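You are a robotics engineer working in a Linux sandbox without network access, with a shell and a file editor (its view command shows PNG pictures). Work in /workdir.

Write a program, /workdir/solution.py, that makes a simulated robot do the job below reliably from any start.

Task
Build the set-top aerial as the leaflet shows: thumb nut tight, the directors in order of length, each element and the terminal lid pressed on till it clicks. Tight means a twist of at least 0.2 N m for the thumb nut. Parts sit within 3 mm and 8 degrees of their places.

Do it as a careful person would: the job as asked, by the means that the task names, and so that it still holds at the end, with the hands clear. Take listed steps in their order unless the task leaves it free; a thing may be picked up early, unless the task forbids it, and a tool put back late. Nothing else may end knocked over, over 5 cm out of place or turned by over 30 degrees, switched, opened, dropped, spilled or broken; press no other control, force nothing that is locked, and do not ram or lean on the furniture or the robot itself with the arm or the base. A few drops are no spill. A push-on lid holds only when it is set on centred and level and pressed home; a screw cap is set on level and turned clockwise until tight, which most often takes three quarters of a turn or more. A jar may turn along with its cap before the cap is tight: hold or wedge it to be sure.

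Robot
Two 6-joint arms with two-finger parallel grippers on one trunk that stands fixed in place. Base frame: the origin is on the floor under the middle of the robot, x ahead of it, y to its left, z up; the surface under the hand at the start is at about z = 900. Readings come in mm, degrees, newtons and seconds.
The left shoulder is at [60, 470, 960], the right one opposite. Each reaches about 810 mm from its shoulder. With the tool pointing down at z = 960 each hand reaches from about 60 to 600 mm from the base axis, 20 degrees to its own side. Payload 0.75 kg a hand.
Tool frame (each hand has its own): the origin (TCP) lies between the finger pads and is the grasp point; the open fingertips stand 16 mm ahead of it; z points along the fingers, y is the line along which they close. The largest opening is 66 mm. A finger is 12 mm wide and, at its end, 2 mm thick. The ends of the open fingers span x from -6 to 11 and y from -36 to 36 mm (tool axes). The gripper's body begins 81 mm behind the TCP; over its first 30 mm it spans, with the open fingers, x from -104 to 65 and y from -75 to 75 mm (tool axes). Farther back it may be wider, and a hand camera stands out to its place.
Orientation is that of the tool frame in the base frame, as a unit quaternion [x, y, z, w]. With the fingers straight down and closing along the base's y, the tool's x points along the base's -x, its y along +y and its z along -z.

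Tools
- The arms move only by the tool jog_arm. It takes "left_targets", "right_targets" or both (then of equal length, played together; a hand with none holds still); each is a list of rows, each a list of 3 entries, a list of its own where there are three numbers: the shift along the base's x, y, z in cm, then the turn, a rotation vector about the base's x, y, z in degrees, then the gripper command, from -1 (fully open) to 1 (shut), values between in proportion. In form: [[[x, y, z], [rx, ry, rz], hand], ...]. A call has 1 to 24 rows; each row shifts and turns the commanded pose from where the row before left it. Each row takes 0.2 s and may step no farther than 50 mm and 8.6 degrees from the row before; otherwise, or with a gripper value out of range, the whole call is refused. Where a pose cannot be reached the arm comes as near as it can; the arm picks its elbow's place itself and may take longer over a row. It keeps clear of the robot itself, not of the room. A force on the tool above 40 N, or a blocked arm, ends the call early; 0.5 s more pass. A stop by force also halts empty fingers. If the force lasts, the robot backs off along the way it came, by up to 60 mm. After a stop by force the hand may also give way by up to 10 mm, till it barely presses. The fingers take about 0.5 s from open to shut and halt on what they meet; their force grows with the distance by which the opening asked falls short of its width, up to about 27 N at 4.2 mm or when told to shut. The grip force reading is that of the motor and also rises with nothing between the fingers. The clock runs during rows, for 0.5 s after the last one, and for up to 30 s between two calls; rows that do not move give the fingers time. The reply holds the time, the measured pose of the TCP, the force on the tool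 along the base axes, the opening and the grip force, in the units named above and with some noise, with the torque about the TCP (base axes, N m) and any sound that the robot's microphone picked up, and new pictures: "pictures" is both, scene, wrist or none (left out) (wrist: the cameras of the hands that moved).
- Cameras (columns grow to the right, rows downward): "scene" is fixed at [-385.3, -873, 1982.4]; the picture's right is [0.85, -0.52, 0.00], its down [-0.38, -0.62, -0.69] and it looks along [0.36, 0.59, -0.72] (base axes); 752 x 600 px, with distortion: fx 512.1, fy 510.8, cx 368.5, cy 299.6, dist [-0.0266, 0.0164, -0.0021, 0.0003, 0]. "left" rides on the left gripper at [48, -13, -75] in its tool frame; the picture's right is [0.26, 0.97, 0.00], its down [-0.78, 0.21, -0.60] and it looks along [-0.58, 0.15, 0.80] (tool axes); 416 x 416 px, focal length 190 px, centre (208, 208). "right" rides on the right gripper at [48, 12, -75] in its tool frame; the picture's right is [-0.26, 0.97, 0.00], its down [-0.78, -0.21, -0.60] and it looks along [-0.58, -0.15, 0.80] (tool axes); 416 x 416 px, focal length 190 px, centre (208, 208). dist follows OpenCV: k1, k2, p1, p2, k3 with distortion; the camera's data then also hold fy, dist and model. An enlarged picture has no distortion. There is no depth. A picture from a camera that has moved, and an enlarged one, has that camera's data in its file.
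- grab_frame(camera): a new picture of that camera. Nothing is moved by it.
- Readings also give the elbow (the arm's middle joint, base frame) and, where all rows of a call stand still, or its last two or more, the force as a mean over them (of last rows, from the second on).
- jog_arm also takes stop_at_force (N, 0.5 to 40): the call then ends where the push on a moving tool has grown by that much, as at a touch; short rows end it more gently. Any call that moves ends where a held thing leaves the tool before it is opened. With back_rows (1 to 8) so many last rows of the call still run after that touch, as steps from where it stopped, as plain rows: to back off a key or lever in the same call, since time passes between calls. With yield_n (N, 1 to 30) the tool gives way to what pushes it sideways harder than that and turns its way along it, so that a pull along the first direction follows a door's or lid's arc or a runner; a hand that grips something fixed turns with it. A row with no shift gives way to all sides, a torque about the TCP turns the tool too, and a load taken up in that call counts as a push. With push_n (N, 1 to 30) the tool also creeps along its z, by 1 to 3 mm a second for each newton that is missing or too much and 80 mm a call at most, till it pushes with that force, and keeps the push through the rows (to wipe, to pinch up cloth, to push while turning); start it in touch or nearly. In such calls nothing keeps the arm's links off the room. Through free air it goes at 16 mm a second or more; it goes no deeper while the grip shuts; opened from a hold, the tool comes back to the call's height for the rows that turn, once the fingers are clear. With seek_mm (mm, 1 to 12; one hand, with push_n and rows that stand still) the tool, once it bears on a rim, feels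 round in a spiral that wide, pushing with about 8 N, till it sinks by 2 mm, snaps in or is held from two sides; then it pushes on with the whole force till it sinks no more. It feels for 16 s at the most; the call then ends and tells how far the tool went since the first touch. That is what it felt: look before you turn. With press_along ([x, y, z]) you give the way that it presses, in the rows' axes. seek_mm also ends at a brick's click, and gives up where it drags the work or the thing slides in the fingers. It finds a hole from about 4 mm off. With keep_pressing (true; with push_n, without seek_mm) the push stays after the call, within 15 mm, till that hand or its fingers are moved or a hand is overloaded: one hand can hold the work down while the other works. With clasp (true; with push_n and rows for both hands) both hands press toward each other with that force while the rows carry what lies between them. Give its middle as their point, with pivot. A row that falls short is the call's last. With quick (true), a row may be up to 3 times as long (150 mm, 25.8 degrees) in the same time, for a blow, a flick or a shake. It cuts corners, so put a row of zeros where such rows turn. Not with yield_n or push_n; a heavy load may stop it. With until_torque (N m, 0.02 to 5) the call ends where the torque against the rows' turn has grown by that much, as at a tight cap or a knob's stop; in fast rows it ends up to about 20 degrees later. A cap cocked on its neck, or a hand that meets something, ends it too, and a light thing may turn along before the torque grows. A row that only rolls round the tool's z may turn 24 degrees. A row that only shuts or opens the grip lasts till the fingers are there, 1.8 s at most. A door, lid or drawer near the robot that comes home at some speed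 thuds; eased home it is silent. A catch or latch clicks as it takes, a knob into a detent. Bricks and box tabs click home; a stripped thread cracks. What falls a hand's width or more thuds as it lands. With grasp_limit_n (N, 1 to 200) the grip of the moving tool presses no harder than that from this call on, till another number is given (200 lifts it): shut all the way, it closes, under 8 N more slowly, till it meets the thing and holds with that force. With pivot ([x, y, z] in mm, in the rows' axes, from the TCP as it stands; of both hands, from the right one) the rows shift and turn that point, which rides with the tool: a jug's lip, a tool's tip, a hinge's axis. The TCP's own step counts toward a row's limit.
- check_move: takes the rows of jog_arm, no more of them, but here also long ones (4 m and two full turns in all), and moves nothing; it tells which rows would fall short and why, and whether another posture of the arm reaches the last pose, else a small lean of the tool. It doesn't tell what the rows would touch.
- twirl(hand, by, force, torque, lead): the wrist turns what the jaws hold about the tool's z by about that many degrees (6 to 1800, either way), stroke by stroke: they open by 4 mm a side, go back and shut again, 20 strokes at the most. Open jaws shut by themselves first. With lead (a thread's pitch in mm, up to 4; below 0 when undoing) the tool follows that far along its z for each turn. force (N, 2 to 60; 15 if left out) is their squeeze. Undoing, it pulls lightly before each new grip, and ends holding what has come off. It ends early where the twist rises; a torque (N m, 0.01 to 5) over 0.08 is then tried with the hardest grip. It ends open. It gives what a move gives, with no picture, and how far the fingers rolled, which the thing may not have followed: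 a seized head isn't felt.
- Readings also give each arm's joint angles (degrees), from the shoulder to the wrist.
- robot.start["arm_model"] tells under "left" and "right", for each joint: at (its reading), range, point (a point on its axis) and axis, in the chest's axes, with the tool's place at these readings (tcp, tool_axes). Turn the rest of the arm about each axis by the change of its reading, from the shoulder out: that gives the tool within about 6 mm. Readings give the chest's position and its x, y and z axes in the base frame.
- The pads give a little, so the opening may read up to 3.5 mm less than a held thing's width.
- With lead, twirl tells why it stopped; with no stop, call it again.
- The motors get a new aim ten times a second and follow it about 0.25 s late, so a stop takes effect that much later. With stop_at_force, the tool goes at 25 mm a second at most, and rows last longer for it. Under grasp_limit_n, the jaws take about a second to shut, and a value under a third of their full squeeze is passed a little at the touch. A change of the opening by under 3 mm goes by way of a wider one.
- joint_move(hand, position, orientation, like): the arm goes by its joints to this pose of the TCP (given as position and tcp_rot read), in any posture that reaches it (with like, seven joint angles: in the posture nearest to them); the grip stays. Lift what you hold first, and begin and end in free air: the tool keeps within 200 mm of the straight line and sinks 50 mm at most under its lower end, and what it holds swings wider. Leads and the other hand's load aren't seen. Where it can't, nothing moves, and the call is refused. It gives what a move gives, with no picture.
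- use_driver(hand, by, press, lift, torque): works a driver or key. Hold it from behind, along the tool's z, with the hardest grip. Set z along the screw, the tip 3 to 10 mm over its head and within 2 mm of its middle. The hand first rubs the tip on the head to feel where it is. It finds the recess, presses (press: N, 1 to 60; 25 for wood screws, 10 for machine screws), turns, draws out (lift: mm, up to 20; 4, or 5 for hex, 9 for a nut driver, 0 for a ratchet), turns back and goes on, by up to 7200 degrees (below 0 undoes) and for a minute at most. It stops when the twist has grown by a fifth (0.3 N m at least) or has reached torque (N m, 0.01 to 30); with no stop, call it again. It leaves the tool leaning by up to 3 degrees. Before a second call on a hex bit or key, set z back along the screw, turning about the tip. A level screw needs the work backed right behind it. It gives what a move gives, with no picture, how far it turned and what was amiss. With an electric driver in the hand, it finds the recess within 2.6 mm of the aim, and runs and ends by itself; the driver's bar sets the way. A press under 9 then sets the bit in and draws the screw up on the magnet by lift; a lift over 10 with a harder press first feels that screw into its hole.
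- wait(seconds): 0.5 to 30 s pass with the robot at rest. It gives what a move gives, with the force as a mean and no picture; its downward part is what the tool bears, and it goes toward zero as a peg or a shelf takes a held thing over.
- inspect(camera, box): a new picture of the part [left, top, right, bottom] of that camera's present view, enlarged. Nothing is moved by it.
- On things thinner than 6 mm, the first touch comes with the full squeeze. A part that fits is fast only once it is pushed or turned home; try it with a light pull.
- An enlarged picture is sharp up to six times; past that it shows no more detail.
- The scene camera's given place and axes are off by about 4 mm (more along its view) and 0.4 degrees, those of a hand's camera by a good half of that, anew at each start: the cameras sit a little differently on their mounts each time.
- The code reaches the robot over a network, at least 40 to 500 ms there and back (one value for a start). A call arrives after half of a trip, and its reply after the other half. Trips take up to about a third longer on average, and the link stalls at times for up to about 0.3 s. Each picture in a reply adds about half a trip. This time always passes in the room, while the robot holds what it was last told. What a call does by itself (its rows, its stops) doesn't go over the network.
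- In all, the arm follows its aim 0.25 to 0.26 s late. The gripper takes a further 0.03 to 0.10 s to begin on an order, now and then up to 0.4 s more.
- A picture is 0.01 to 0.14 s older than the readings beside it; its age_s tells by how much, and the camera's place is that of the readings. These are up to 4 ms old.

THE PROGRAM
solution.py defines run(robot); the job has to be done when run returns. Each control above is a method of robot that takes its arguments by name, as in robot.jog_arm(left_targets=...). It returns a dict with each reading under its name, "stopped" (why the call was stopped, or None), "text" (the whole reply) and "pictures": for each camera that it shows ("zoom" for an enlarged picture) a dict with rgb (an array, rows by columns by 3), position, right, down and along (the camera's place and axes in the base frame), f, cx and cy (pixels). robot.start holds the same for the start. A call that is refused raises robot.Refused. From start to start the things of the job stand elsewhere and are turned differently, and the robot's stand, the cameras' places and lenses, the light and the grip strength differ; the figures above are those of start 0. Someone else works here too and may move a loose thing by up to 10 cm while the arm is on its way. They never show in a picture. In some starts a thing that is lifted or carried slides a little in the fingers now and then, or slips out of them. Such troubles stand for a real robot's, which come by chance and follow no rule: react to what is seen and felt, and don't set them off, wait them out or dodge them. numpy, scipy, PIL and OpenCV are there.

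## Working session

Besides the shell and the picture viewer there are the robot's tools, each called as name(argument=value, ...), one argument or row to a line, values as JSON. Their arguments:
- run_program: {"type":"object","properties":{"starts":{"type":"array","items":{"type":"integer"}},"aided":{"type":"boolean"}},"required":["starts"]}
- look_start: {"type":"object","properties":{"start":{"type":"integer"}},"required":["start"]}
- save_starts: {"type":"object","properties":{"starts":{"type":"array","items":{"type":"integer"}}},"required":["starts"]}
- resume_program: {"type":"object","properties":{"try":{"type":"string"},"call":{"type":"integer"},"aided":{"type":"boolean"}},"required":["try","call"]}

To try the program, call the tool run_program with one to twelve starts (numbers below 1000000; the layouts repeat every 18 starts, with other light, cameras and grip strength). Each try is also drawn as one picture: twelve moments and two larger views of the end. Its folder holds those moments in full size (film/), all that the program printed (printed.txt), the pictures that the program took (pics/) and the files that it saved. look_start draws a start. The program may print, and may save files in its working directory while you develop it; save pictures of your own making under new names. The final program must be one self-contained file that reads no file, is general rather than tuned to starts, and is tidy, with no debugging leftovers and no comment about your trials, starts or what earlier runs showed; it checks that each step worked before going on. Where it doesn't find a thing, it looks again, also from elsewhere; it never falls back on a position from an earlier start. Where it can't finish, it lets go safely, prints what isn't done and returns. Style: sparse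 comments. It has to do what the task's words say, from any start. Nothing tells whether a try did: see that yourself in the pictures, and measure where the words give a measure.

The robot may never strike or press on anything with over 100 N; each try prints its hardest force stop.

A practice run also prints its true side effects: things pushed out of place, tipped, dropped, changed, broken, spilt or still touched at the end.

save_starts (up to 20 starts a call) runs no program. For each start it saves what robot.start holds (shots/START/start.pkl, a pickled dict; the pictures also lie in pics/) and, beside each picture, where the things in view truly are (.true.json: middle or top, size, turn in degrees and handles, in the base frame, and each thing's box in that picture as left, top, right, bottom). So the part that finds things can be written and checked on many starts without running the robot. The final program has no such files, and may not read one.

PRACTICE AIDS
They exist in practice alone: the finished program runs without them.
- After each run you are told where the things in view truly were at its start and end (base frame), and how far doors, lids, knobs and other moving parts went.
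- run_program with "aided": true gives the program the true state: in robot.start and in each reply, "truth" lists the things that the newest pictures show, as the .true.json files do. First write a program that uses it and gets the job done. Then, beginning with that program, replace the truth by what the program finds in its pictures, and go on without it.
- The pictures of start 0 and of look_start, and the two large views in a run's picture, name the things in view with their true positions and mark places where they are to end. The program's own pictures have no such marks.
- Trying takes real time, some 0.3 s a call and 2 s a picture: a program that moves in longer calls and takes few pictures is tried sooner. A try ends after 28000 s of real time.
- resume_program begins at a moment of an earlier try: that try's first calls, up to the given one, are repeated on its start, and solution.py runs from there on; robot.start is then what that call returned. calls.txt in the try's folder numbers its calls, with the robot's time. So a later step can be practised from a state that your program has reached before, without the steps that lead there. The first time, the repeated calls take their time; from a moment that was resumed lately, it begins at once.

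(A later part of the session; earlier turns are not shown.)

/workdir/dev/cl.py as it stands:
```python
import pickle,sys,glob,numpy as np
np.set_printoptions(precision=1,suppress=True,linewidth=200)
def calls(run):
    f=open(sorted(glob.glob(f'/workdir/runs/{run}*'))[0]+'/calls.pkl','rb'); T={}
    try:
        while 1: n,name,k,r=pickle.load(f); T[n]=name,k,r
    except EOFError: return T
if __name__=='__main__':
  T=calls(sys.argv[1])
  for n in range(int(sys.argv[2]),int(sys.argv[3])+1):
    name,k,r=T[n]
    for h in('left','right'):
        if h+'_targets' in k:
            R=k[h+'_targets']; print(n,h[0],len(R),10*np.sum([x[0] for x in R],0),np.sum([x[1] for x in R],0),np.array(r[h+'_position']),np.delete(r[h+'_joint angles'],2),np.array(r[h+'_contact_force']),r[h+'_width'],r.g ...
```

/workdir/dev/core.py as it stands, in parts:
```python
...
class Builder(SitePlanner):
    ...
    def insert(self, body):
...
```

```bash
cd /workdir; cat runs/0*/log.txt | grep -o "heard: [^']*" | sort | uniq -c; python dev/cl.py 027_start12 580 586;  python dev/cl.py 027_start12 737 746; python - <<'E'
import sys; sys.path.insert(0,'dev')
from cl import calls
T=calls('027_start12'); print(T[583][2]['heard'], T[583][2]['text'][-300:])
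for n in range(581,586): print(n,T[n][2]['right_moment'])
E
cat dev/rec.py
```

```text
      4 heard: pop
     27 heard: snap
      2 heard: thud
580 r 2 [ 0.1 -0.5 -3.2] [-0.2 -0.5  0.2] [ 385.8 -174.8 1047.1] [  47.3    6.    86.8  -11.8   73.4 -125.1] [4.7 6.  1.8] 16.4   
581 r 4 [  0.8   2.6 -17.1] [-1.   0.8  0.1] [ 385.7 -174.5 1041.1] [  47.4    6.    88.1  -12.    72.1 -124.7] [0.6 0.9 2.4] 16.4   
582 r 3 [ 1.1 -1.2 -4.5] [-0.   0.  -0.2] [ 385.6 -174.6 1036.4] [  47.4    6.    88.9  -12.1   71.1 -124.6] [1.4 2.7 3.9] 16.4 snap  
583 r 3 [-2.4  1.   3.9] [0.8 0.  0.4] [ 385.5 -174.8 1035.9] [  47.2    6.    89.   -11.8   71.1 -124.8] [2.  1.5 3.6] 16.4 pop  
584 r 3 [-0.1 -0.2 -0.5] [ 0.   0.2 -0.1] [ 385.4 -174.6 1036. ] [  47.2    6.    89.   -11.7   71.1 -124.8] [2.1 2.8 3.7] 16.4   
585 r 2 [0. 0. 0.] [0. 0. 0.] [ 384.3 -174.4 1036.2] [  47.3    6.    88.9  -11.6   71.4 -125. ] [-0.8 -2.   2. ] 32.8   
586 r 4 [-13.7  -0.   43.8] [ 0.8 -0.8  0.8] [ 372.3 -175.  1069. ] [  48.4    4.2   85.   -11.2   77.2 -125.6] [ 0.2  0.3 -3.5] 32.8   
737 l 4 [-1.1 -0.8 -6.4] [-0.1 -0.1  0.1] [ 401.8   -0.2 1046.5] [  65.8   33.3   53.1  -37.9   76.8 -118.4] [  6.1 -10.2   2.1] 16.7   
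738 l 4 [ -0.1  -3.6 -21.4] [ 1.6  0.7 -0.2] [ 401.7   -0.8 1041.3] [  65.8   33.4   53.9  -37.9   76.2 -117.8] [-0.1 -0.1  2.6] 16.7   
739 l 3 [-4.   0.9 -8.6] [0.1 2.4 0.4] [ 402.     1.7 1037.2] [  65.4   33.4   54.1  -36.7   76.5 -117.6] [-0.7  3.3  3. ] 16.7   
740 l 3 [-0.7 -2.6 -4.1] [-3.2 -0.4 -0.3] [ 406.2    3.3 1033.6] [  64.8   31.8   57.7  -36.8   72.6 -114.9] [ 1.7 -2.2 11.3] 16.7   
741 l 3 [-3.7 -2.6 -6. ] [-1.5  0.1 -0.6] [ 406.6    3.8 1032.6] [  64.6   30.6   60.2  -37.    70.1 -113.4] [ 0.8  0.1 12.5] 16.7   
742 l 3 [-4.8 -0.9 -4.4] [ 0.5  0.4 -0.5] [ 406.1    4.5 1031.8] [  64.6   30.1   61.3  -37.1   69.2 -113.1] [ 1.3  3.5 13.1] 16.7   
743 l 3 [-5.2  0.1 -5.5] [ 0.8  0.7 -0.3] [ 403.7    5.4 1031.2] [  64.7   29.8   61.9  -37.1   69.3 -112.7] [ 3.9 -1.1 15.8] 16.7   
744 l 3 [-3.9 -0.4 -5.3] [ 0.7  0.6 -0.5] [ 402.     5.7 1030.6] [  64.8   29.6   62.1  -36.9   69.4 -113. ] [ 0.9  6.1 15.2] 16.7   
745 l 3 [20.9 12.9 27.6] [-2.5 -2.1  2.7] [ 401.5    5.3 1032.7] [  64.8   29.5   61.9  -36.6   69.4 -113.3] [ 0.5 -2.4  6.3] 16.7   
746 l 3 [-0.5 -0.4  2.1] [-0.1  0.1 -0.2] [ 401.6    5.2 1033.1] [  64.8   29.5   61.9  -36.6   69.4 -113.4] [0.5 0.2 4. ] 16.7   
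pop 
right_gripper_force: 32.9
right_joint angles: [47.2, 6.0, 0.0, 89.0, -11.8, 71.1, -124.8]
right_elbow: [124.3, -404.8, 1252.7]
right joints allow a turn about the tool's z of: [300.0, -50.0]
chest position: [0.0, 0.2, 959.9]
chest axes: [[1.0, 0.0, 0.0], [0.0, 1.0, 0.0], [0.0, 0.0, 1.0]]
heard: pop
581 [-0.1, 0.18, -0.06]
582 [-0.11, 0.11, -0.07]
583 [-0.05, -0.1, 0.0]
584 [-0.13, -0.01, -0.01]
585 [0.12, -0.2, 0.05]
import os,time,pickle,cv2,numpy as np
class Rec:
    def __init__(s,robot,n=0,last=None):
        s.r=robot; s.n=n; s.last=dict(last or {}); s.last.update(robot.start); s.log=open('log.txt','w'); os.makedirs('rec',exist_ok=True); s.t0=time.time()
        s.start=robot.start; s.Refused=robot.Refused; s.tag=''; s.calls=open('calls.pkl','wb')
    def P(s,*a): print(*a,file=s.log,flush=True)
    def __getattr__(s,name):
        def f(**k):
            t=time.time()
            try: r=getattr(s.r,name)(**k)
            except s.Refused as e:
                s.P('REFUSED',name,e); raise
            s.n+=1
            s.last.update({a:b for a,b in r.items() if a!='pictures' and 'times;' not in a})
            for cam,p in (r.get('pictures') or {}).items():
                d={a:b for a,b in p.items() if a!='rgb'}; d['cam']=k.get('camera',cam); d['state']={a:b for a,b in s.last.items() if a not in('pictures','text','arm_model')}; d['tag']=s.tag
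                cv2.imwrite(f'rec/{s.n:04d}_{d["cam"]}.png',p['rgb'][...,::-1]); pickle.dump(d,open(f'rec/{s.n:04d}_{d["cam"]}.pkl','wb')); p['call']=s.n
            pickle.dump((s.n,name,k,{'real':time.time()-t,**{a:b for a,b in r.items() if a!='pictures'}}),s.calls); s.calls.flush()
            extra=[l for l in r['text'].split('\n') if not l.startswith(('left_','right_','chest','time','left joints','right joints','stop','taken')) and 'times;' not in l]
            hs=[h for h in('left','right') if h+'_targets' in k or k.get('hand')==h]
            info=' '.join(f"{h[0].upper()} {r[h+'_position']} F{r[h+'_contact_force']} w{r[h+'_width']}/{r[h+'_gripper_force']}" for h in hs if h+'_position' in r).replace(', ',' ')
            opt={a:(np.round(b,2).tolist() if not isinstance(b,(str,bool)) else b) for a,b in k.items() if not a.endswith('targets') and a not in('box','camera','hand','pictures')}
            s.P(f'#{s.n}',name[:4],k.get('camera',''),info,opt or '',(r.get('stopped') or '')[:90],extra or '')
            return r
        return f
```

run_program(
  starts=[108,109,110,111,112,113,114,116,117,125],
  aided=true,
)

```text
start 108: the program ran to its end; ended at 1929 s after 747 calls; force stops 0; side effects: none; picture: runs/028_start108/film.png
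truly, at the start (base frame, mm): aerial foot middle [491.0, -126.0, 923.0], turned -93.0 degrees; mast middle [380.0, -294.0, 963.0], turned 172.0 degrees; boom middle [275.0, -155.0, 907.0], turned -90.0 degrees; thumb nut middle [405.0, -381.0, 907.0], turned 74.0 degrees; reflector middle [405.0, -600.0, 954.0], turned -90.0 degrees; dipole middle [482.0, -547.0, 923.0], turned -95.0 degrees; director middle [425.0, 161.0, 926.0], turned -86.0 degrees; director middle [417.0, 269.0, 926.0], turned -86.0 degrees; director middle [484.0, 90.0, 919.0], turned -85.0 degrees; director middle [422.0, 197.0, 926.0], turned -86.0 degrees; director middle [281.0, 69.0, 926.0], turned 3.0 degrees; director middle [420.0, 233.0, 926.0], turned -86.0 degrees; director middle [243.0, 50.0, 911.0], turned -177.0 degrees; terminal lid middle [397.0, -667.0, 908.0], turned 173.0 degrees; director board middle [425.0, 161.0, 912.0], turned -86.0 degrees; fittings board middle [405.0, -520.0, 915.0], turned -90.0 degrees
truly, at the end (base frame, mm): aerial foot middle [378.0, -104.0, 923.0], turned -98.0 degrees; mast middle [378.0, -104.0, 975.0], turned -98.0 degrees; boom middle [385.0, -55.0, 1015.0], turned 81.0 degrees; thumb nut middle [378.0, -104.0, 1030.0], turned -126.0 degrees; reflector middle [354.0, -262.0, 1054.0], turned 80.0 degrees; dipole middle [363.0, -201.0, 1030.0], turned 82.0 degrees; director middle [372.0, -146.0, 1026.0], turned 81.0 degrees; director middle [384.0, -63.0, 1025.0], turned 81.0 degrees; director middle [391.0, -19.0, 1025.0], turned -98.0 degrees; director middle [397.0, 24.0, 1025.0], turned 82.0 degrees; director middle [404.0, 68.0, 1025.0], turned 83.0 degrees; director middle [410.0, 111.0, 1025.0], turned -98.0 degrees; director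 middle [417.0, 154.0, 1025.0], turned -98.0 degrees; terminal lid middle [363.0, -201.0, 1047.0], turned -98.0 degrees; fittings board middle [405.0, -520.0, 915.0], turned -90.0 degrees; director board middle [425.0, 160.0, 912.0], turned -86.0 degrees
1 prints: The aerial is built.
calls 747 real 2397 cpu 208 mem 414

start 109: the program ran to its end; ended at 1588 s after 766 calls; force stops 0; side effects: none; picture: runs/028_start109/film.png
truly, at the start (base frame, mm): aerial foot middle [460.0, -178.0, 923.0], turned -95.0 degrees; mast middle [410.0, -350.0, 911.0], turned -169.0 degrees; boom middle [264.0, -139.0, 907.0], turned -94.0 degrees; thumb nut middle [324.0, -143.0, 907.0], turned 48.0 degrees; reflector middle [405.0, -600.0, 954.0], turned -90.0 degrees; dipole middle [405.0, -540.0, 930.0], turned -90.0 degrees; director middle [409.0, 162.0, 926.0], turned -88.0 degrees; director middle [343.0, 330.0, 911.0], turned -42.0 degrees; director middle [411.0, 90.0, 926.0], turned -88.0 degrees; director middle [232.0, 98.0, 911.0], turned -7.0 degrees; director middle [473.0, 16.0, 911.0], turned 80.0 degrees; director middle [407.0, 234.0, 926.0], turned -88.0 degrees; director middle [410.0, 126.0, 926.0], turned -88.0 degrees; terminal lid middle [344.0, -480.0, 916.0], turned 2.0 degrees; director board middle [409.0, 162.0, 912.0], turned -88.0 degrees; flat screwdriver middle [677.0, 237.0, 912.0], turned 32.0 degrees
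truly, at the end (base frame, mm): aerial foot middle [415.0, -127.0, 923.0], turned -116.0 degrees; mast middle [415.0, -127.0, 975.0], turned -116.0 degrees; boom middle [437.0, -83.0, 1015.0], turned 63.0 degrees; thumb nut middle [415.0, -127.0, 1030.0], turned 62.0 degrees; reflector middle [342.0, -270.0, 1054.0], turned -119.0 degrees; dipole middle [370.0, -215.0, 1030.0], turned 63.0 degrees; director middle [395.0, -165.0, 1026.0], turned 63.0 degrees; director middle [433.0, -90.0, 1026.0], turned -117.0 degrees; director middle [453.0, -50.0, 1025.0], turned 63.0 degrees; director middle [473.0, -11.0, 1025.0], turned -118.0 degrees; director middle [493.0, 28.0, 1025.0], turned 63.0 degrees; director middle [513.0, 67.0, 1025.0], turned -117.0 degrees; director middle [532.0, 106.0, 1025.0], turned -116.0 degrees; terminal lid middle [370.0, -215.0, 1047.0], turned 62.0 degrees; fittings board middle [404.0, -520.0, 915.0], turned -90.0 degrees; director board middle [407.0, 165.0, 912.0], turned -89.0 degrees
1 prints: The aerial is built.
calls 766 real 2122 cpu 204 mem 398

start 110: the program ran to its end; ended at 1804 s after 840 calls; force stops 0; side effects: none; picture: runs/028_start110/film.png
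truly, at the start (base frame, mm): aerial foot middle [532.0, 41.0, 923.0], turned -103.0 degrees; mast middle [517.0, -136.0, 963.0], turned 33.0 degrees; boom middle [285.0, 43.0, 907.0], turned -89.0 degrees; thumb nut middle [306.0, -306.0, 909.0], turned 94.0 degrees; reflector middle [455.0, -400.0, 954.0], turned -90.0 degrees; dipole middle [455.0, -340.0, 930.0], turned -90.0 degrees; director middle [350.0, 44.0, 911.0], turned 161.0 degrees; director middle [405.0, 537.0, 911.0], turned -156.0 degrees; director middle [468.0, 284.0, 926.0], turned -86.0 degrees; director middle [461.0, 392.0, 926.0], turned -86.0 degrees; director middle [471.0, 248.0, 926.0], turned -86.0 degrees; director middle [459.0, 427.0, 926.0], turned -86.0 degrees; director middle [349.0, 233.0, 911.0], turned 175.0 degrees; terminal lid middle [316.0, -232.0, 916.0], turned 176.0 degrees; director board middle [464.0, 356.0, 912.0], turned -86.0 degrees; fittings board middle [455.0, -320.0, 915.0], turned -90.0 degrees
truly, at the end (base frame, mm): aerial foot middle [382.0, -81.0, 923.0], turned -94.0 degrees; mast middle [382.0, -81.0, 975.0], turned 86.0 degrees; boom middle [385.0, -31.0, 1015.0], turned 86.0 degrees; thumb nut middle [382.0, -81.0, 1030.0], turned -91.0 degrees; reflector middle [370.0, -241.0, 1054.0], turned -95.0 degrees; dipole middle [375.0, -179.0, 1030.0], turned 86.0 degrees; director middle [378.0, -123.0, 1026.0], turned -94.0 degrees; director middle [384.0, -39.0, 1026.0], turned -94.0 degrees; director middle [387.0, 5.0, 1025.0], turned 85.0 degrees; director middle [390.0, 49.0, 1025.0], turned 86.0 degrees; director middle [394.0, 92.0, 1025.0], turned -93.0 degrees; director middle [397.0, 136.0, 1025.0], turned 88.0 degrees; director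 middle [400.0, 179.0, 1025.0], turned -93.0 degrees; terminal lid middle [375.0, -179.0, 1047.0], turned -93.0 degrees; lid middle [490.0, -555.0, 1110.0], turned -90.0 degrees; enamel mug middle [370.0, -555.0, 940.0], turned -180.0 degrees
1 prints: The aerial is built.
calls 840 real 2421 cpu 282 mem 427

start 111: the program ran to its end; ended at 2062 s after 843 calls; force stops 0; side effects: none; picture: runs/028_start111/film.png
truly, at the start (base frame, mm): aerial foot middle [511.0, -100.0, 923.0], turned -93.0 degrees; mast middle [445.0, -434.0, 971.0], turned 30.0 degrees; boom middle [319.0, -75.0, 907.0], turned -90.0 degrees; thumb nut middle [417.0, -335.0, 907.0], turned -131.0 degrees; reflector middle [431.0, -555.0, 954.0], turned -90.0 degrees; dipole middle [431.0, -495.0, 930.0], turned -90.0 degrees; director middle [489.0, 241.0, 926.0], turned -85.0 degrees; director middle [326.0, 213.0, 911.0], turned 170.0 degrees; director middle [495.0, 169.0, 926.0], turned -85.0 degrees; director middle [485.0, 277.0, 926.0], turned -85.0 degrees; director middle [445.0, 418.0, 911.0], turned -77.0 degrees; director middle [482.0, 313.0, 926.0], turned -85.0 degrees; director middle [372.0, 5.0, 912.0], turned -25.0 degrees; terminal lid middle [521.0, -290.0, 908.0], turned 96.0 degrees; kettle lid middle [378.0, -855.0, 1037.0], turned 180.0 degrees; lid middle [490.0, -705.0, 1110.0], turned -90.0 degrees
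truly, at the end (base frame, mm): aerial foot middle [416.0, -133.0, 923.0], turned -100.0 degrees; mast middle [416.0, -134.0, 975.0], turned 80.0 degrees; boom middle [425.0, -85.0, 1015.0], turned 80.0 degrees; thumb nut middle [416.0, -134.0, 1030.0], turned 173.0 degrees; reflector middle [388.0, -292.0, 1054.0], turned -100.0 degrees; dipole middle [399.0, -231.0, 1030.0], turned 80.0 degrees; director middle [409.0, -176.0, 1026.0], turned 80.0 degrees; director middle [424.0, -93.0, 1026.0], turned -100.0 degrees; director middle [431.0, -50.0, 1025.0], turned 80.0 degrees; director middle [439.0, -6.0, 1025.0], turned 81.0 degrees; director middle [447.0, 37.0, 1025.0], turned -101.0 degrees; director middle [454.0, 80.0, 1025.0], turned -99.0 degrees; director middle [462.0, 123.0, 1025.0], turned 80.0 degrees; terminal lid middle [399.0, -231.0, 1047.0], turned 80.0 degrees; fittings board middle [430.0, -475.0, 915.0], turned -90.0 degrees; director board middle [487.0, 241.0, 912.0], turned -84.0 degrees
1 prints: The aerial is built.
calls 843 real 2515 cpu 196 mem 438

start 112: the program ran to its end; ended at 1568 s after 790 calls; force stops 0; side effects: none; picture: runs/028_start112/film.png
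truly, at the start (base frame, mm): aerial foot middle [455.0, -132.0, 923.0], turned 176.0 degrees; mast middle [461.0, -329.0, 963.0], turned -87.0 degrees; boom middle [274.0, -101.0, 907.0], turned -90.0 degrees; thumb nut middle [474.0, -271.0, 907.0], turned -20.0 degrees; reflector middle [405.0, -550.0, 954.0], turned -90.0 degrees; dipole middle [383.0, -466.0, 924.0], turned 89.0 degrees; director middle [420.0, 220.0, 926.0], turned -90.0 degrees; director middle [420.0, 328.0, 926.0], turned -90.0 degrees; director middle [420.0, 148.0, 926.0], turned -90.0 degrees; director middle [277.0, 206.0, 911.0], turned -14.0 degrees; director middle [458.0, 104.0, 919.0], turned -98.0 degrees; director middle [402.0, 424.0, 911.0], turned 66.0 degrees; director middle [307.0, 31.0, 911.0], turned -55.0 degrees; terminal lid middle [408.0, -399.0, 916.0], turned 180.0 degrees; director board middle [420.0, 220.0, 912.0], turned -90.0 degrees; fittings board middle [405.0, -470.0, 915.0], turned -90.0 degrees
truly, at the end (base frame, mm): aerial foot middle [385.0, -114.0, 923.0], turned -106.0 degrees; mast middle [384.0, -114.0, 975.0], turned -106.0 degrees; boom middle [398.0, -66.0, 1015.0], turned 74.0 degrees; thumb nut middle [384.0, -114.0, 1030.0], turned -45.0 degrees; reflector middle [340.0, -268.0, 1054.0], turned 73.0 degrees; dipole middle [357.0, -208.0, 1030.0], turned -106.0 degrees; director middle [372.0, -154.0, 1026.0], turned 74.0 degrees; director middle [395.0, -74.0, 1026.0], turned -106.0 degrees; director middle [408.0, -31.0, 1026.0], turned -107.0 degrees; director middle [420.0, 11.0, 1026.0], turned 72.0 degrees; director middle [432.0, 53.0, 1025.0], turned -107.0 degrees; director middle [444.0, 96.0, 1025.0], turned -104.0 degrees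; director middle [456.0, 137.0, 1025.0], turned -106.0 degrees; terminal lid middle [357.0, -208.0, 1047.0], turned -106.0 degrees; fittings board middle [405.0, -470.0, 915.0], turned -90.0 degrees; director board middle [419.0, 220.0, 912.0], turned -90.0 degrees
1 prints: The aerial is built.
calls 790 real 2259 cpu 243 mem 420

start 113: the program ran to its end; ended at 2223 s after 1064 calls; force stops 0; side effects: none; picture: runs/028_start113/film.png
truly, at the start (base frame, mm): aerial foot middle [583.0, -43.0, 923.0], turned -114.0 degrees; mast middle [451.0, -293.0, 971.0], turned -1.0 degrees; boom middle [361.0, 114.0, 907.0], turned -87.0 degrees; thumb nut middle [386.0, -303.0, 911.0], turned 143.0 degrees; reflector middle [529.0, -434.0, 954.0], turned -92.0 degrees; dipole middle [531.0, -374.0, 930.0], turned -92.0 degrees; director middle [530.0, 346.0, 926.0], turned -89.0 degrees; director middle [543.0, 152.0, 911.0], turned 108.0 degrees; director middle [504.0, 296.0, 919.0], turned -86.0 degrees; director middle [529.0, 382.0, 926.0], turned -89.0 degrees; director middle [533.0, 238.0, 926.0], turned -89.0 degrees; director middle [495.0, 503.0, 913.0], turned 40.0 degrees; director middle [338.0, 118.0, 909.0], turned -168.0 degrees; terminal lid middle [515.0, -285.0, 916.0], turned 47.0 degrees; director board middle [530.0, 346.0, 912.0], turned -89.0 degrees; fittings board middle [532.0, -354.0, 915.0], turned -92.0 degrees
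truly, at the end (base frame, mm): aerial foot middle [469.0, -195.0, 923.0], turned -178.0 degrees; mast middle [469.0, -195.0, 975.0], turned 2.0 degrees; boom middle [419.0, -196.0, 1015.0], turned -179.0 degrees; thumb nut middle [469.0, -195.0, 1030.0], turned -32.0 degrees; reflector middle [629.0, -191.0, 1054.0], turned 1.0 degrees; dipole middle [567.0, -193.0, 1030.0], turned 1.0 degrees; director middle [511.0, -194.0, 1026.0], turned -179.0 degrees; director middle [427.0, -196.0, 1026.0], turned 1.0 degrees; director middle [383.0, -197.0, 1025.0], turned 1.0 degrees; director middle [339.0, -198.0, 1025.0], turned -179.0 degrees; director middle [295.0, -199.0, 1025.0], turned 180.0 degrees; director middle [251.0, -200.0, 1025.0], turned -179.0 degrees; director middle [208.0, -201.0, 1025.0], turned 1.0 degrees; terminal lid middle [567.0, -193.0, 1047.0], turned 1.0 degrees; lid middle [540.0, -605.0, 1110.0], turned -90.0 degrees; director board middle [527.0, 345.0, 912.0], turned -89.0 degrees
6 prints: no free spot for the boom. | the right hand is held up. | The aerial is built.
calls 1064 real 2924 cpu 313 mem 435

start 114: the program ran to its end; ended at 1718 s after 862 calls; force stops 0; side effects: none; picture: runs/028_start114/film.png
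truly, at the start (base frame, mm): aerial foot middle [489.0, 177.0, 923.0], turned -84.0 degrees; mast middle [398.0, -209.0, 971.0], turned -24.0 degrees; boom middle [275.0, 145.0, 907.0], turned -90.0 degrees; thumb nut middle [487.0, -364.0, 907.0], turned -13.0 degrees; reflector middle [405.0, -300.0, 954.0], turned -90.0 degrees; dipole middle [307.0, -65.0, 916.0], turned -30.0 degrees; director middle [427.0, 477.0, 926.0], turned -86.0 degrees; director middle [375.0, 617.0, 911.0], turned -67.0 degrees; director middle [255.0, 283.0, 911.0], turned -3.0 degrees; director middle [425.0, 513.0, 926.0], turned -86.0 degrees; director middle [339.0, 292.0, 911.0], turned -162.0 degrees; director middle [422.0, 549.0, 926.0], turned -86.0 degrees; director middle [338.0, 412.0, 919.0], turned -81.0 degrees; terminal lid middle [475.0, -47.0, 908.0], turned 63.0 degrees; lid middle [440.0, -455.0, 1110.0], turned -90.0 degrees; kettle lid middle [328.0, -605.0, 1037.0], turned 180.0 degrees
truly, at the end (base frame, mm): aerial foot middle [383.0, 87.0, 923.0], turned -109.0 degrees; mast middle [383.0, 87.0, 975.0], turned 71.0 degrees; boom middle [400.0, 134.0, 1015.0], turned 70.0 degrees; thumb nut middle [383.0, 87.0, 1030.0], turned 67.0 degrees; reflector middle [328.0, -64.0, 1054.0], turned -108.0 degrees; dipole middle [350.0, -5.0, 1030.0], turned 70.0 degrees; director middle [369.0, 47.0, 1026.0], turned 70.0 degrees; director middle [398.0, 126.0, 1025.0], turned -111.0 degrees; director middle [413.0, 168.0, 1025.0], turned 69.0 degrees; director middle [428.0, 209.0, 1025.0], turned -110.0 degrees; director middle [443.0, 250.0, 1025.0], turned -110.0 degrees; director middle [458.0, 292.0, 1025.0], turned -109.0 degrees; director middle [473.0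, 332.0, 1025.0], turned -110.0 degrees; terminal lid middle [350.0, -5.0, 1047.0], turned 70.0 degrees; lid middle [440.0, -455.0, 1110.0], turned -90.0 degrees; enamel mug middle [320.0, -455.0, 940.0], turned -180.0 degrees
5 prints: the right hand is held up. | the reflector is not where it was. | the orange is not where it was. | The aerial is built.
calls 862 real 2238 cpu 216 mem 427

start 116: the program ran to its end; ended at 1840 s after 893 calls; force stops 0; side effects: none; picture: runs/028_start116/film.png
truly, at the start (base frame, mm): aerial foot middle [561.0, -184.0, 923.0], turned 95.0 degrees; mast middle [375.0, -510.0, 971.0], turned 114.0 degrees; boom middle [366.0, -134.0, 907.0], turned -91.0 degrees; thumb nut middle [592.0, -361.0, 907.0], turned -84.0 degrees; reflector middle [497.0, -589.0, 954.0], turned -88.0 degrees; dipole middle [405.0, -242.0, 915.0], turned -160.0 degrees; director middle [520.0, 170.0, 926.0], turned -90.0 degrees; director middle [520.0, 278.0, 926.0], turned -90.0 degrees; director middle [520.0, 98.0, 926.0], turned -90.0 degrees; director middle [471.0, 355.0, 911.0], turned 110.0 degrees; director middle [440.0, 52.0, 919.0], turned -98.0 degrees; director middle [520.0, 242.0, 926.0], turned -90.0 degrees; director middle [520.0, 134.0, 926.0], turned -90.0 degrees; terminal lid middle [458.0, -511.0, 916.0], turned -118.0 degrees; director board middle [520.0, 170.0, 912.0], turned -90.0 degrees
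truly, at the end (base frame, mm): aerial foot middle [460.0, -263.0, 923.0], turned 86.0 degrees; mast middle [460.0, -263.0, 975.0], turned -94.0 degrees; boom middle [463.0, -213.0, 1015.0], turned 86.0 degrees; thumb nut middle [460.0, -263.0, 1030.0], turned -88.0 degrees; reflector middle [450.0, -423.0, 1054.0], turned -94.0 degrees; dipole middle [454.0, -361.0, 1030.0], turned 86.0 degrees; director middle [458.0, -305.0, 1026.0], turned 86.0 degrees; director middle [463.0, -221.0, 1026.0], turned 86.0 degrees; director middle [466.0, -177.0, 1025.0], turned 86.0 degrees; director middle [469.0, -133.0, 1025.0], turned -95.0 degrees; director middle [471.0, -90.0, 1025.0], turned 85.0 degrees; director middle [474.0, -46.0, 1025.0], turned -93.0 degrees; director middle [477.0, -3.0, 1025.0], turned -94.0 degrees; terminal lid middle [454.0, -361.0, 1047.0], turned 86.0 degrees; fittings board middle [492.0, -509.0, 915.0], turned -88.0 degrees; director board middle [520.0, 168.0, 912.0], turned -90.0 degrees
3 prints: no grasp serves for the dipole. | The aerial is built.
calls 893 real 2500 cpu 232 mem 433

start 117: the program ran to its end; ended at 1835 s after 879 calls; force stops 0; side effects: none; picture: runs/028_start117/film.png
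truly, at the start (base frame, mm): aerial foot middle [507.0, -6.0, 923.0], turned -89.0 degrees; mast middle [393.0, -212.0, 963.0], turned 23.0 degrees; boom middle [326.0, 33.0, 907.0], turned -88.0 degrees; thumb nut middle [306.0, -269.0, 909.0], turned -23.0 degrees; reflector middle [455.0, -450.0, 954.0], turned -90.0 degrees; dipole middle [455.0, -390.0, 930.0], turned -90.0 degrees; director middle [492.0, 322.0, 926.0], turned -88.0 degrees; director middle [424.0, 468.0, 911.0], turned -171.0 degrees; director middle [495.0, 250.0, 926.0], turned -88.0 degrees; director middle [491.0, 358.0, 926.0], turned -88.0 degrees; director middle [496.0, 214.0, 926.0], turned -88.0 degrees; director middle [333.0, 322.0, 911.0], turned 0.0 degrees; director middle [436.0, 165.0, 911.0], turned -92.0 degrees; terminal lid middle [460.0, -178.0, 908.0], turned -109.0 degrees; director board middle [492.0, 322.0, 912.0], turned -88.0 degrees; fittings board middle [455.0, -370.0, 915.0], turned -90.0 degrees
truly, at the end (base frame, mm): aerial foot middle [412.0, -128.0, 923.0], turned -91.0 degrees; mast middle [412.0, -128.0, 975.0], turned 89.0 degrees; boom middle [413.0, -79.0, 1015.0], turned 89.0 degrees; thumb nut middle [412.0, -128.0, 1030.0], turned 59.0 degrees; reflector middle [408.0, -289.0, 1054.0], turned -92.0 degrees; dipole middle [410.0, -227.0, 1030.0], turned 89.0 degrees; director middle [411.0, -171.0, 1026.0], turned 89.0 degrees; director middle [413.0, -87.0, 1026.0], turned -91.0 degrees; director middle [414.0, -43.0, 1025.0], turned 89.0 degrees; director middle [414.0, 1.0, 1025.0], turned -90.0 degrees; director middle [415.0, 45.0, 1025.0], turned -90.0 degrees; director middle [416.0, 89.0, 1025.0], turned 90.0 degrees; director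 middle [417.0, 132.0, 1025.0], turned -91.0 degrees; terminal lid middle [410.0, -227.0, 1047.0], turned -91.0 degrees; lid middle [490.0, -605.0, 1110.0], turned -90.0 degrees; fittings board middle [454.0, -370.0, 915.0], turned -90.0 degrees
5 prints: there is no place to build the aerial. | the lid is not where it was. | the boom sits badly in the fingers. | The aerial is built.
calls 879 real 2684 cpu 468 mem 428

start 125: the program ran to its end; ended at 1421 s after 658 calls; force stops 0; side effects: none; picture: runs/028_start125/film.png
truly, at the start (base frame, mm): aerial foot middle [454.0, -45.0, 923.0], turned 14.0 degrees; mast middle [462.0, -554.0, 963.0], turned 146.0 degrees; boom middle [261.0, -58.0, 907.0], turned -87.0 degrees; thumb nut middle [413.0, -216.0, 907.0], turned 162.0 degrees; reflector middle [412.0, -493.0, 954.0], turned -88.0 degrees; dipole middle [363.0, -430.0, 923.0], turned -90.0 degrees; director middle [444.0, 258.0, 926.0], turned -88.0 degrees; director middle [381.0, 409.0, 911.0], turned -107.0 degrees; director middle [447.0, 186.0, 926.0], turned -88.0 degrees; director middle [442.0, 294.0, 926.0], turned -88.0 degrees; director middle [448.0, 150.0, 926.0], turned -88.0 degrees; director middle [441.0, 330.0, 926.0], turned -88.0 degrees; director middle [275.0, 254.0, 911.0], turned -21.0 degrees; terminal lid middle [322.0, -257.0, 908.0], turned 89.0 degrees; director board middle [444.0, 258.0, 912.0], turned -88.0 degrees; fittings board middle [409.0, -413.0, 915.0], turned -88.0 degrees
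truly, at the end (base frame, mm): aerial foot middle [349.0, -66.0, 923.0], turned 89.0 degrees; mast middle [349.0, -67.0, 975.0], turned -91.0 degrees; boom middle [350.0, -19.0, 1017.0], turned 89.0 degrees; thumb nut middle [349.0, -69.0, 1031.0], turned 94.0 degrees; reflector middle [345.0, -230.0, 1051.0], turned 89.0 degrees; dipole middle [346.0, -167.0, 1027.0], turned 89.0 degrees; director middle [444.0, 258.0, 926.0], turned -88.0 degrees; director middle [381.0, 409.0, 911.0], turned -107.0 degrees; director middle [447.0, 186.0, 926.0], turned -88.0 degrees; director middle [442.0, 294.0, 926.0], turned -88.0 degrees; director middle [448.0, 150.0, 926.0], turned -88.0 degrees; director middle [441.0, 330.0, 926.0], turned -88.0 degrees; director middle [275.0, 254.0, 911.0], turned -21.0 degrees; terminal lid middle [346.0, -168.0, 1045.0], turned 89.0 degrees; fittings board middle [409.0, -413.0, 915.0], turned -88.0 degrees; lid middle [440.0, -655.0, 1110.0], turned -90.0 degrees
8 prints: no hand gets at the dipole. | Stopped: no hand gets at the dipole. Not done: red, orange, yellow, green, blue, purple, white.
calls 658 real 1929 cpu 178 mem 428
```

```bash
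cd /workdir; sort -k3 -n /tmp/mem.txt | head -1; dev/ov $(cd runs; ls -d 028*) | sed 's/<[0-9]* The aerial is built.>/OK/'
```

```text
00:36:03 MemAvailable: 587136 kB 9.60
-- 028_start108
| set_foot@49 AA| mast@113 .| boom@151 .| nut@188 .| tighten@223 F| reflector@342 .| dipole@373 .| lid@408 .| red@442 H.| orange@497 H.| yellow@545 .| green@577 H.| blue@629 .| purple@670 .| white@706 . OK 747
-- 028_start109
| set_foot@50 AAA| mast@137 .| boom@176 .| nut@215 .| tighten@253 F| reflector@378 .| dipole@404 .| lid@437 .| red@470 H.| orange@517 .| yellow@552 H.| green@604 H.| blue@655 .| purple@690 .| white@727 . OK 766
-- 028_start110
| set_foot@64 AHHAAA| mast@194 .| boom@232 H.| nut@290 .| tighten@326 F| reflector@475 .| dipole@507 .| lid@542 .| red@581 .| orange@614 H.| yellow@666 .| green@705 .| blue@738 .| purple@768 .| white@796 . OK 840
-- 028_start111
| set_foot@43 AHAA| mast@142 .| boom@179 .| nut@226 .| tighten@253 F| reflector@385 .| dipole@420 .| lid@462 .| red@498 H.| orange@551 .| yellow@590 H.| green@636 H.P| blue@716 .[pop 750] P| purple@769 .| white@805 . OK 843
-- 028_start112
| set_foot@55 AA| mast@143 .| boom@179 ..| nut@237 .| tighten@282 F| reflector@417 .| dipole@449 .| lid@479 .| red@512 H.[pop 557] P| orange@575 .| yellow@610 .| green@644 .| blue@689 .| purple@723 .| white@755 . OK 790
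-- 028_start113
| set_foot@83 AAHHA <152 no free spot for boom.> A+A+A+AA| mast@217 .| boom@256 .| nut@297 .| tighten@334 F| reflector@467 .| dipole@496 .. <554 right hand is held up.> FHH.| lid@615 .| red@654 H.| orange@701 H.[pop 743] P| yellow@760 H.P| green@836 H.| blue@882 .| purple@920 .P| white@982 .F.[pop 1042] P OK 1064
-- 028_start114
| set_foot@47 AHA <92 right hand is held up.> AHH+A| mast@178 .| boom@219 .| nut@255 HH.| tighten@322 F| reflector@433  <440 reflector is not where it was.> F.| dipole@487 .| lid@534 .P| red@590 .| orange@624  <631 orange is not where it was.> F.| yellow@692 .| green@730 .| blue@760 .| purple@794 .| white@829 . OK 862
-- 028_start116
| set_foot@61 A <67 no grasp serves for dipole.> A+AA| mast@139 .| boom@179 .| nut@219 .| tighten@254 F| reflector@364 .| dipole@394 HH.| lid@462 .| red@498 H.P| orange@580 H.P| yellow@656 H.P| green@738 H.| blue@789 .| purple@820 .| white@854 . OK 893
-- 028_start117
| set_foot@60  <60 there is no place to build aerial.> +AAA <103 lid is not where it was.> A| mast@162 .| boom@202 H <227 boom sits badly in fingers.> FHH..| nut@321 .| tighten@367 F| reflector@477 .| dipole@513 .| lid@556 .| red@596 H.| orange@645 H.[pop 688] | yellow@691 H.| green@733 .| blue@770 .| purple@806 .| white@841 . OK 879
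-- 028_start125
| set_foot@43 | mast@70 .| boom@102 .| nut@141 .| tighten@178 F| reflector@315 .| dipole@350 .| lid@382 .[pop 419] [pop 420] PP <449 no hand gets at dipole.> PP+PP+PP+PP+PP+PP+PP <654 Stopped: no hand gets at dipole. Not done: red, orange, yellow, green, blue, purple, white.> 658
```

```bash
cd /workdir; dev/lg 028_start125 395 520 | cut -c1-150 | grep -v "feel\|track" | head -60
```

```text
395 > insert lid
401 < watch lid 1 -> True (347.0 -172.3 1061.0 y89 t2.1) s0.49 [d[ 0. -6.4 -0. ] y89 t1.0] 
407 < watch lid 2 -> True (344.5 -170.4 1057.2 y89 t1.9) s0.45 [d[-0.5 -5.5 0.2] y89 t1.0] 
411 < lower lid (345.3 -178.8 1062.2 y-92 t139.1) -> True (346.7 -172.8 1045.6 y88 t1.7) s0.45 [d[-0.3 -4.9 0.1] y88 t0.0] 
#417 R [346.6 -177.7 1064.7] F[3.1 5.8 17.5] w42.8/33.5 ['heard: snap']
#419 R [345.0 -176.3 1066.0] F[2.1 4.8 1.7] w42.8/32.6 ['heard: pop']
419 < press lid 10 -> True (343.8 -175.0 1040.9 y89 t2.3) s0.45 [d[-0.2 -5.1 -0.1] y88 t2.0] 
#420 R [345.5 -178.4 1064.0] F[4.2 2.0 0.6] w58.8/0.0 ['heard: pop, snap']
421 < insert lid -> (343.8 -175.0 1040.9 y89 t2.3) s0.45 [d[-1.2 -8.1 -2.1] y89 t2.0] 4s
425 < review lid -> True 
425 > press_again lid
425 > grip right lid (-3.2 0.0 18.5 y0 t180.0) 43.80
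442 < press lid 15 -> False (344.3 -174.3 1040.9 y88 t3.8) s0.80 [d[-0.7 -5.4 -1.1] y89 t2.0] 
449 < review dipole -> True 
449 > press_again dipole
449 ! press_again dipole :: no hand gets at the dipole
449 PRINT Trying again: no hand gets at the dipole.
449 > withdraw 
453 < review lid -> True 
453 > press_again lid
453 > grip right lid (0.0 5.2 17.8 y-90 t170.0) 33.80
473 < press lid 15 -> False (344.6 -174.6 1041.6 y88 t3.3) s0.80 [d[-0.5 -4.7 0.6] y89 t3.0] 
479 < review dipole -> True 
479 > press_again dipole
479 ! press_again dipole :: no hand gets at the dipole
479 PRINT Trying again: no hand gets at the dipole.
479 > withdraw 
483 < review lid -> True 
483 > press_again lid
483 > grip right lid (0.0 1.1 18.9 y90 t160.0) 33.80
501 < press lid 15 -> False (341.5 -174.6 1039.3 y88 t4.4) s0.85 [d[-1.5 -4.7 -1.7] y89 t3.0] 
507 < review dipole -> True 
507 > press_again dipole
507 ! press_again dipole :: no hand gets at the dipole
507 PRINT Trying again: no hand gets at the dipole.
507 > withdraw 
511 < review lid -> True 
511 > press_again lid
511 > grip right lid (-3.2 0.0 18.5 y0 t180.0) 43.80
```

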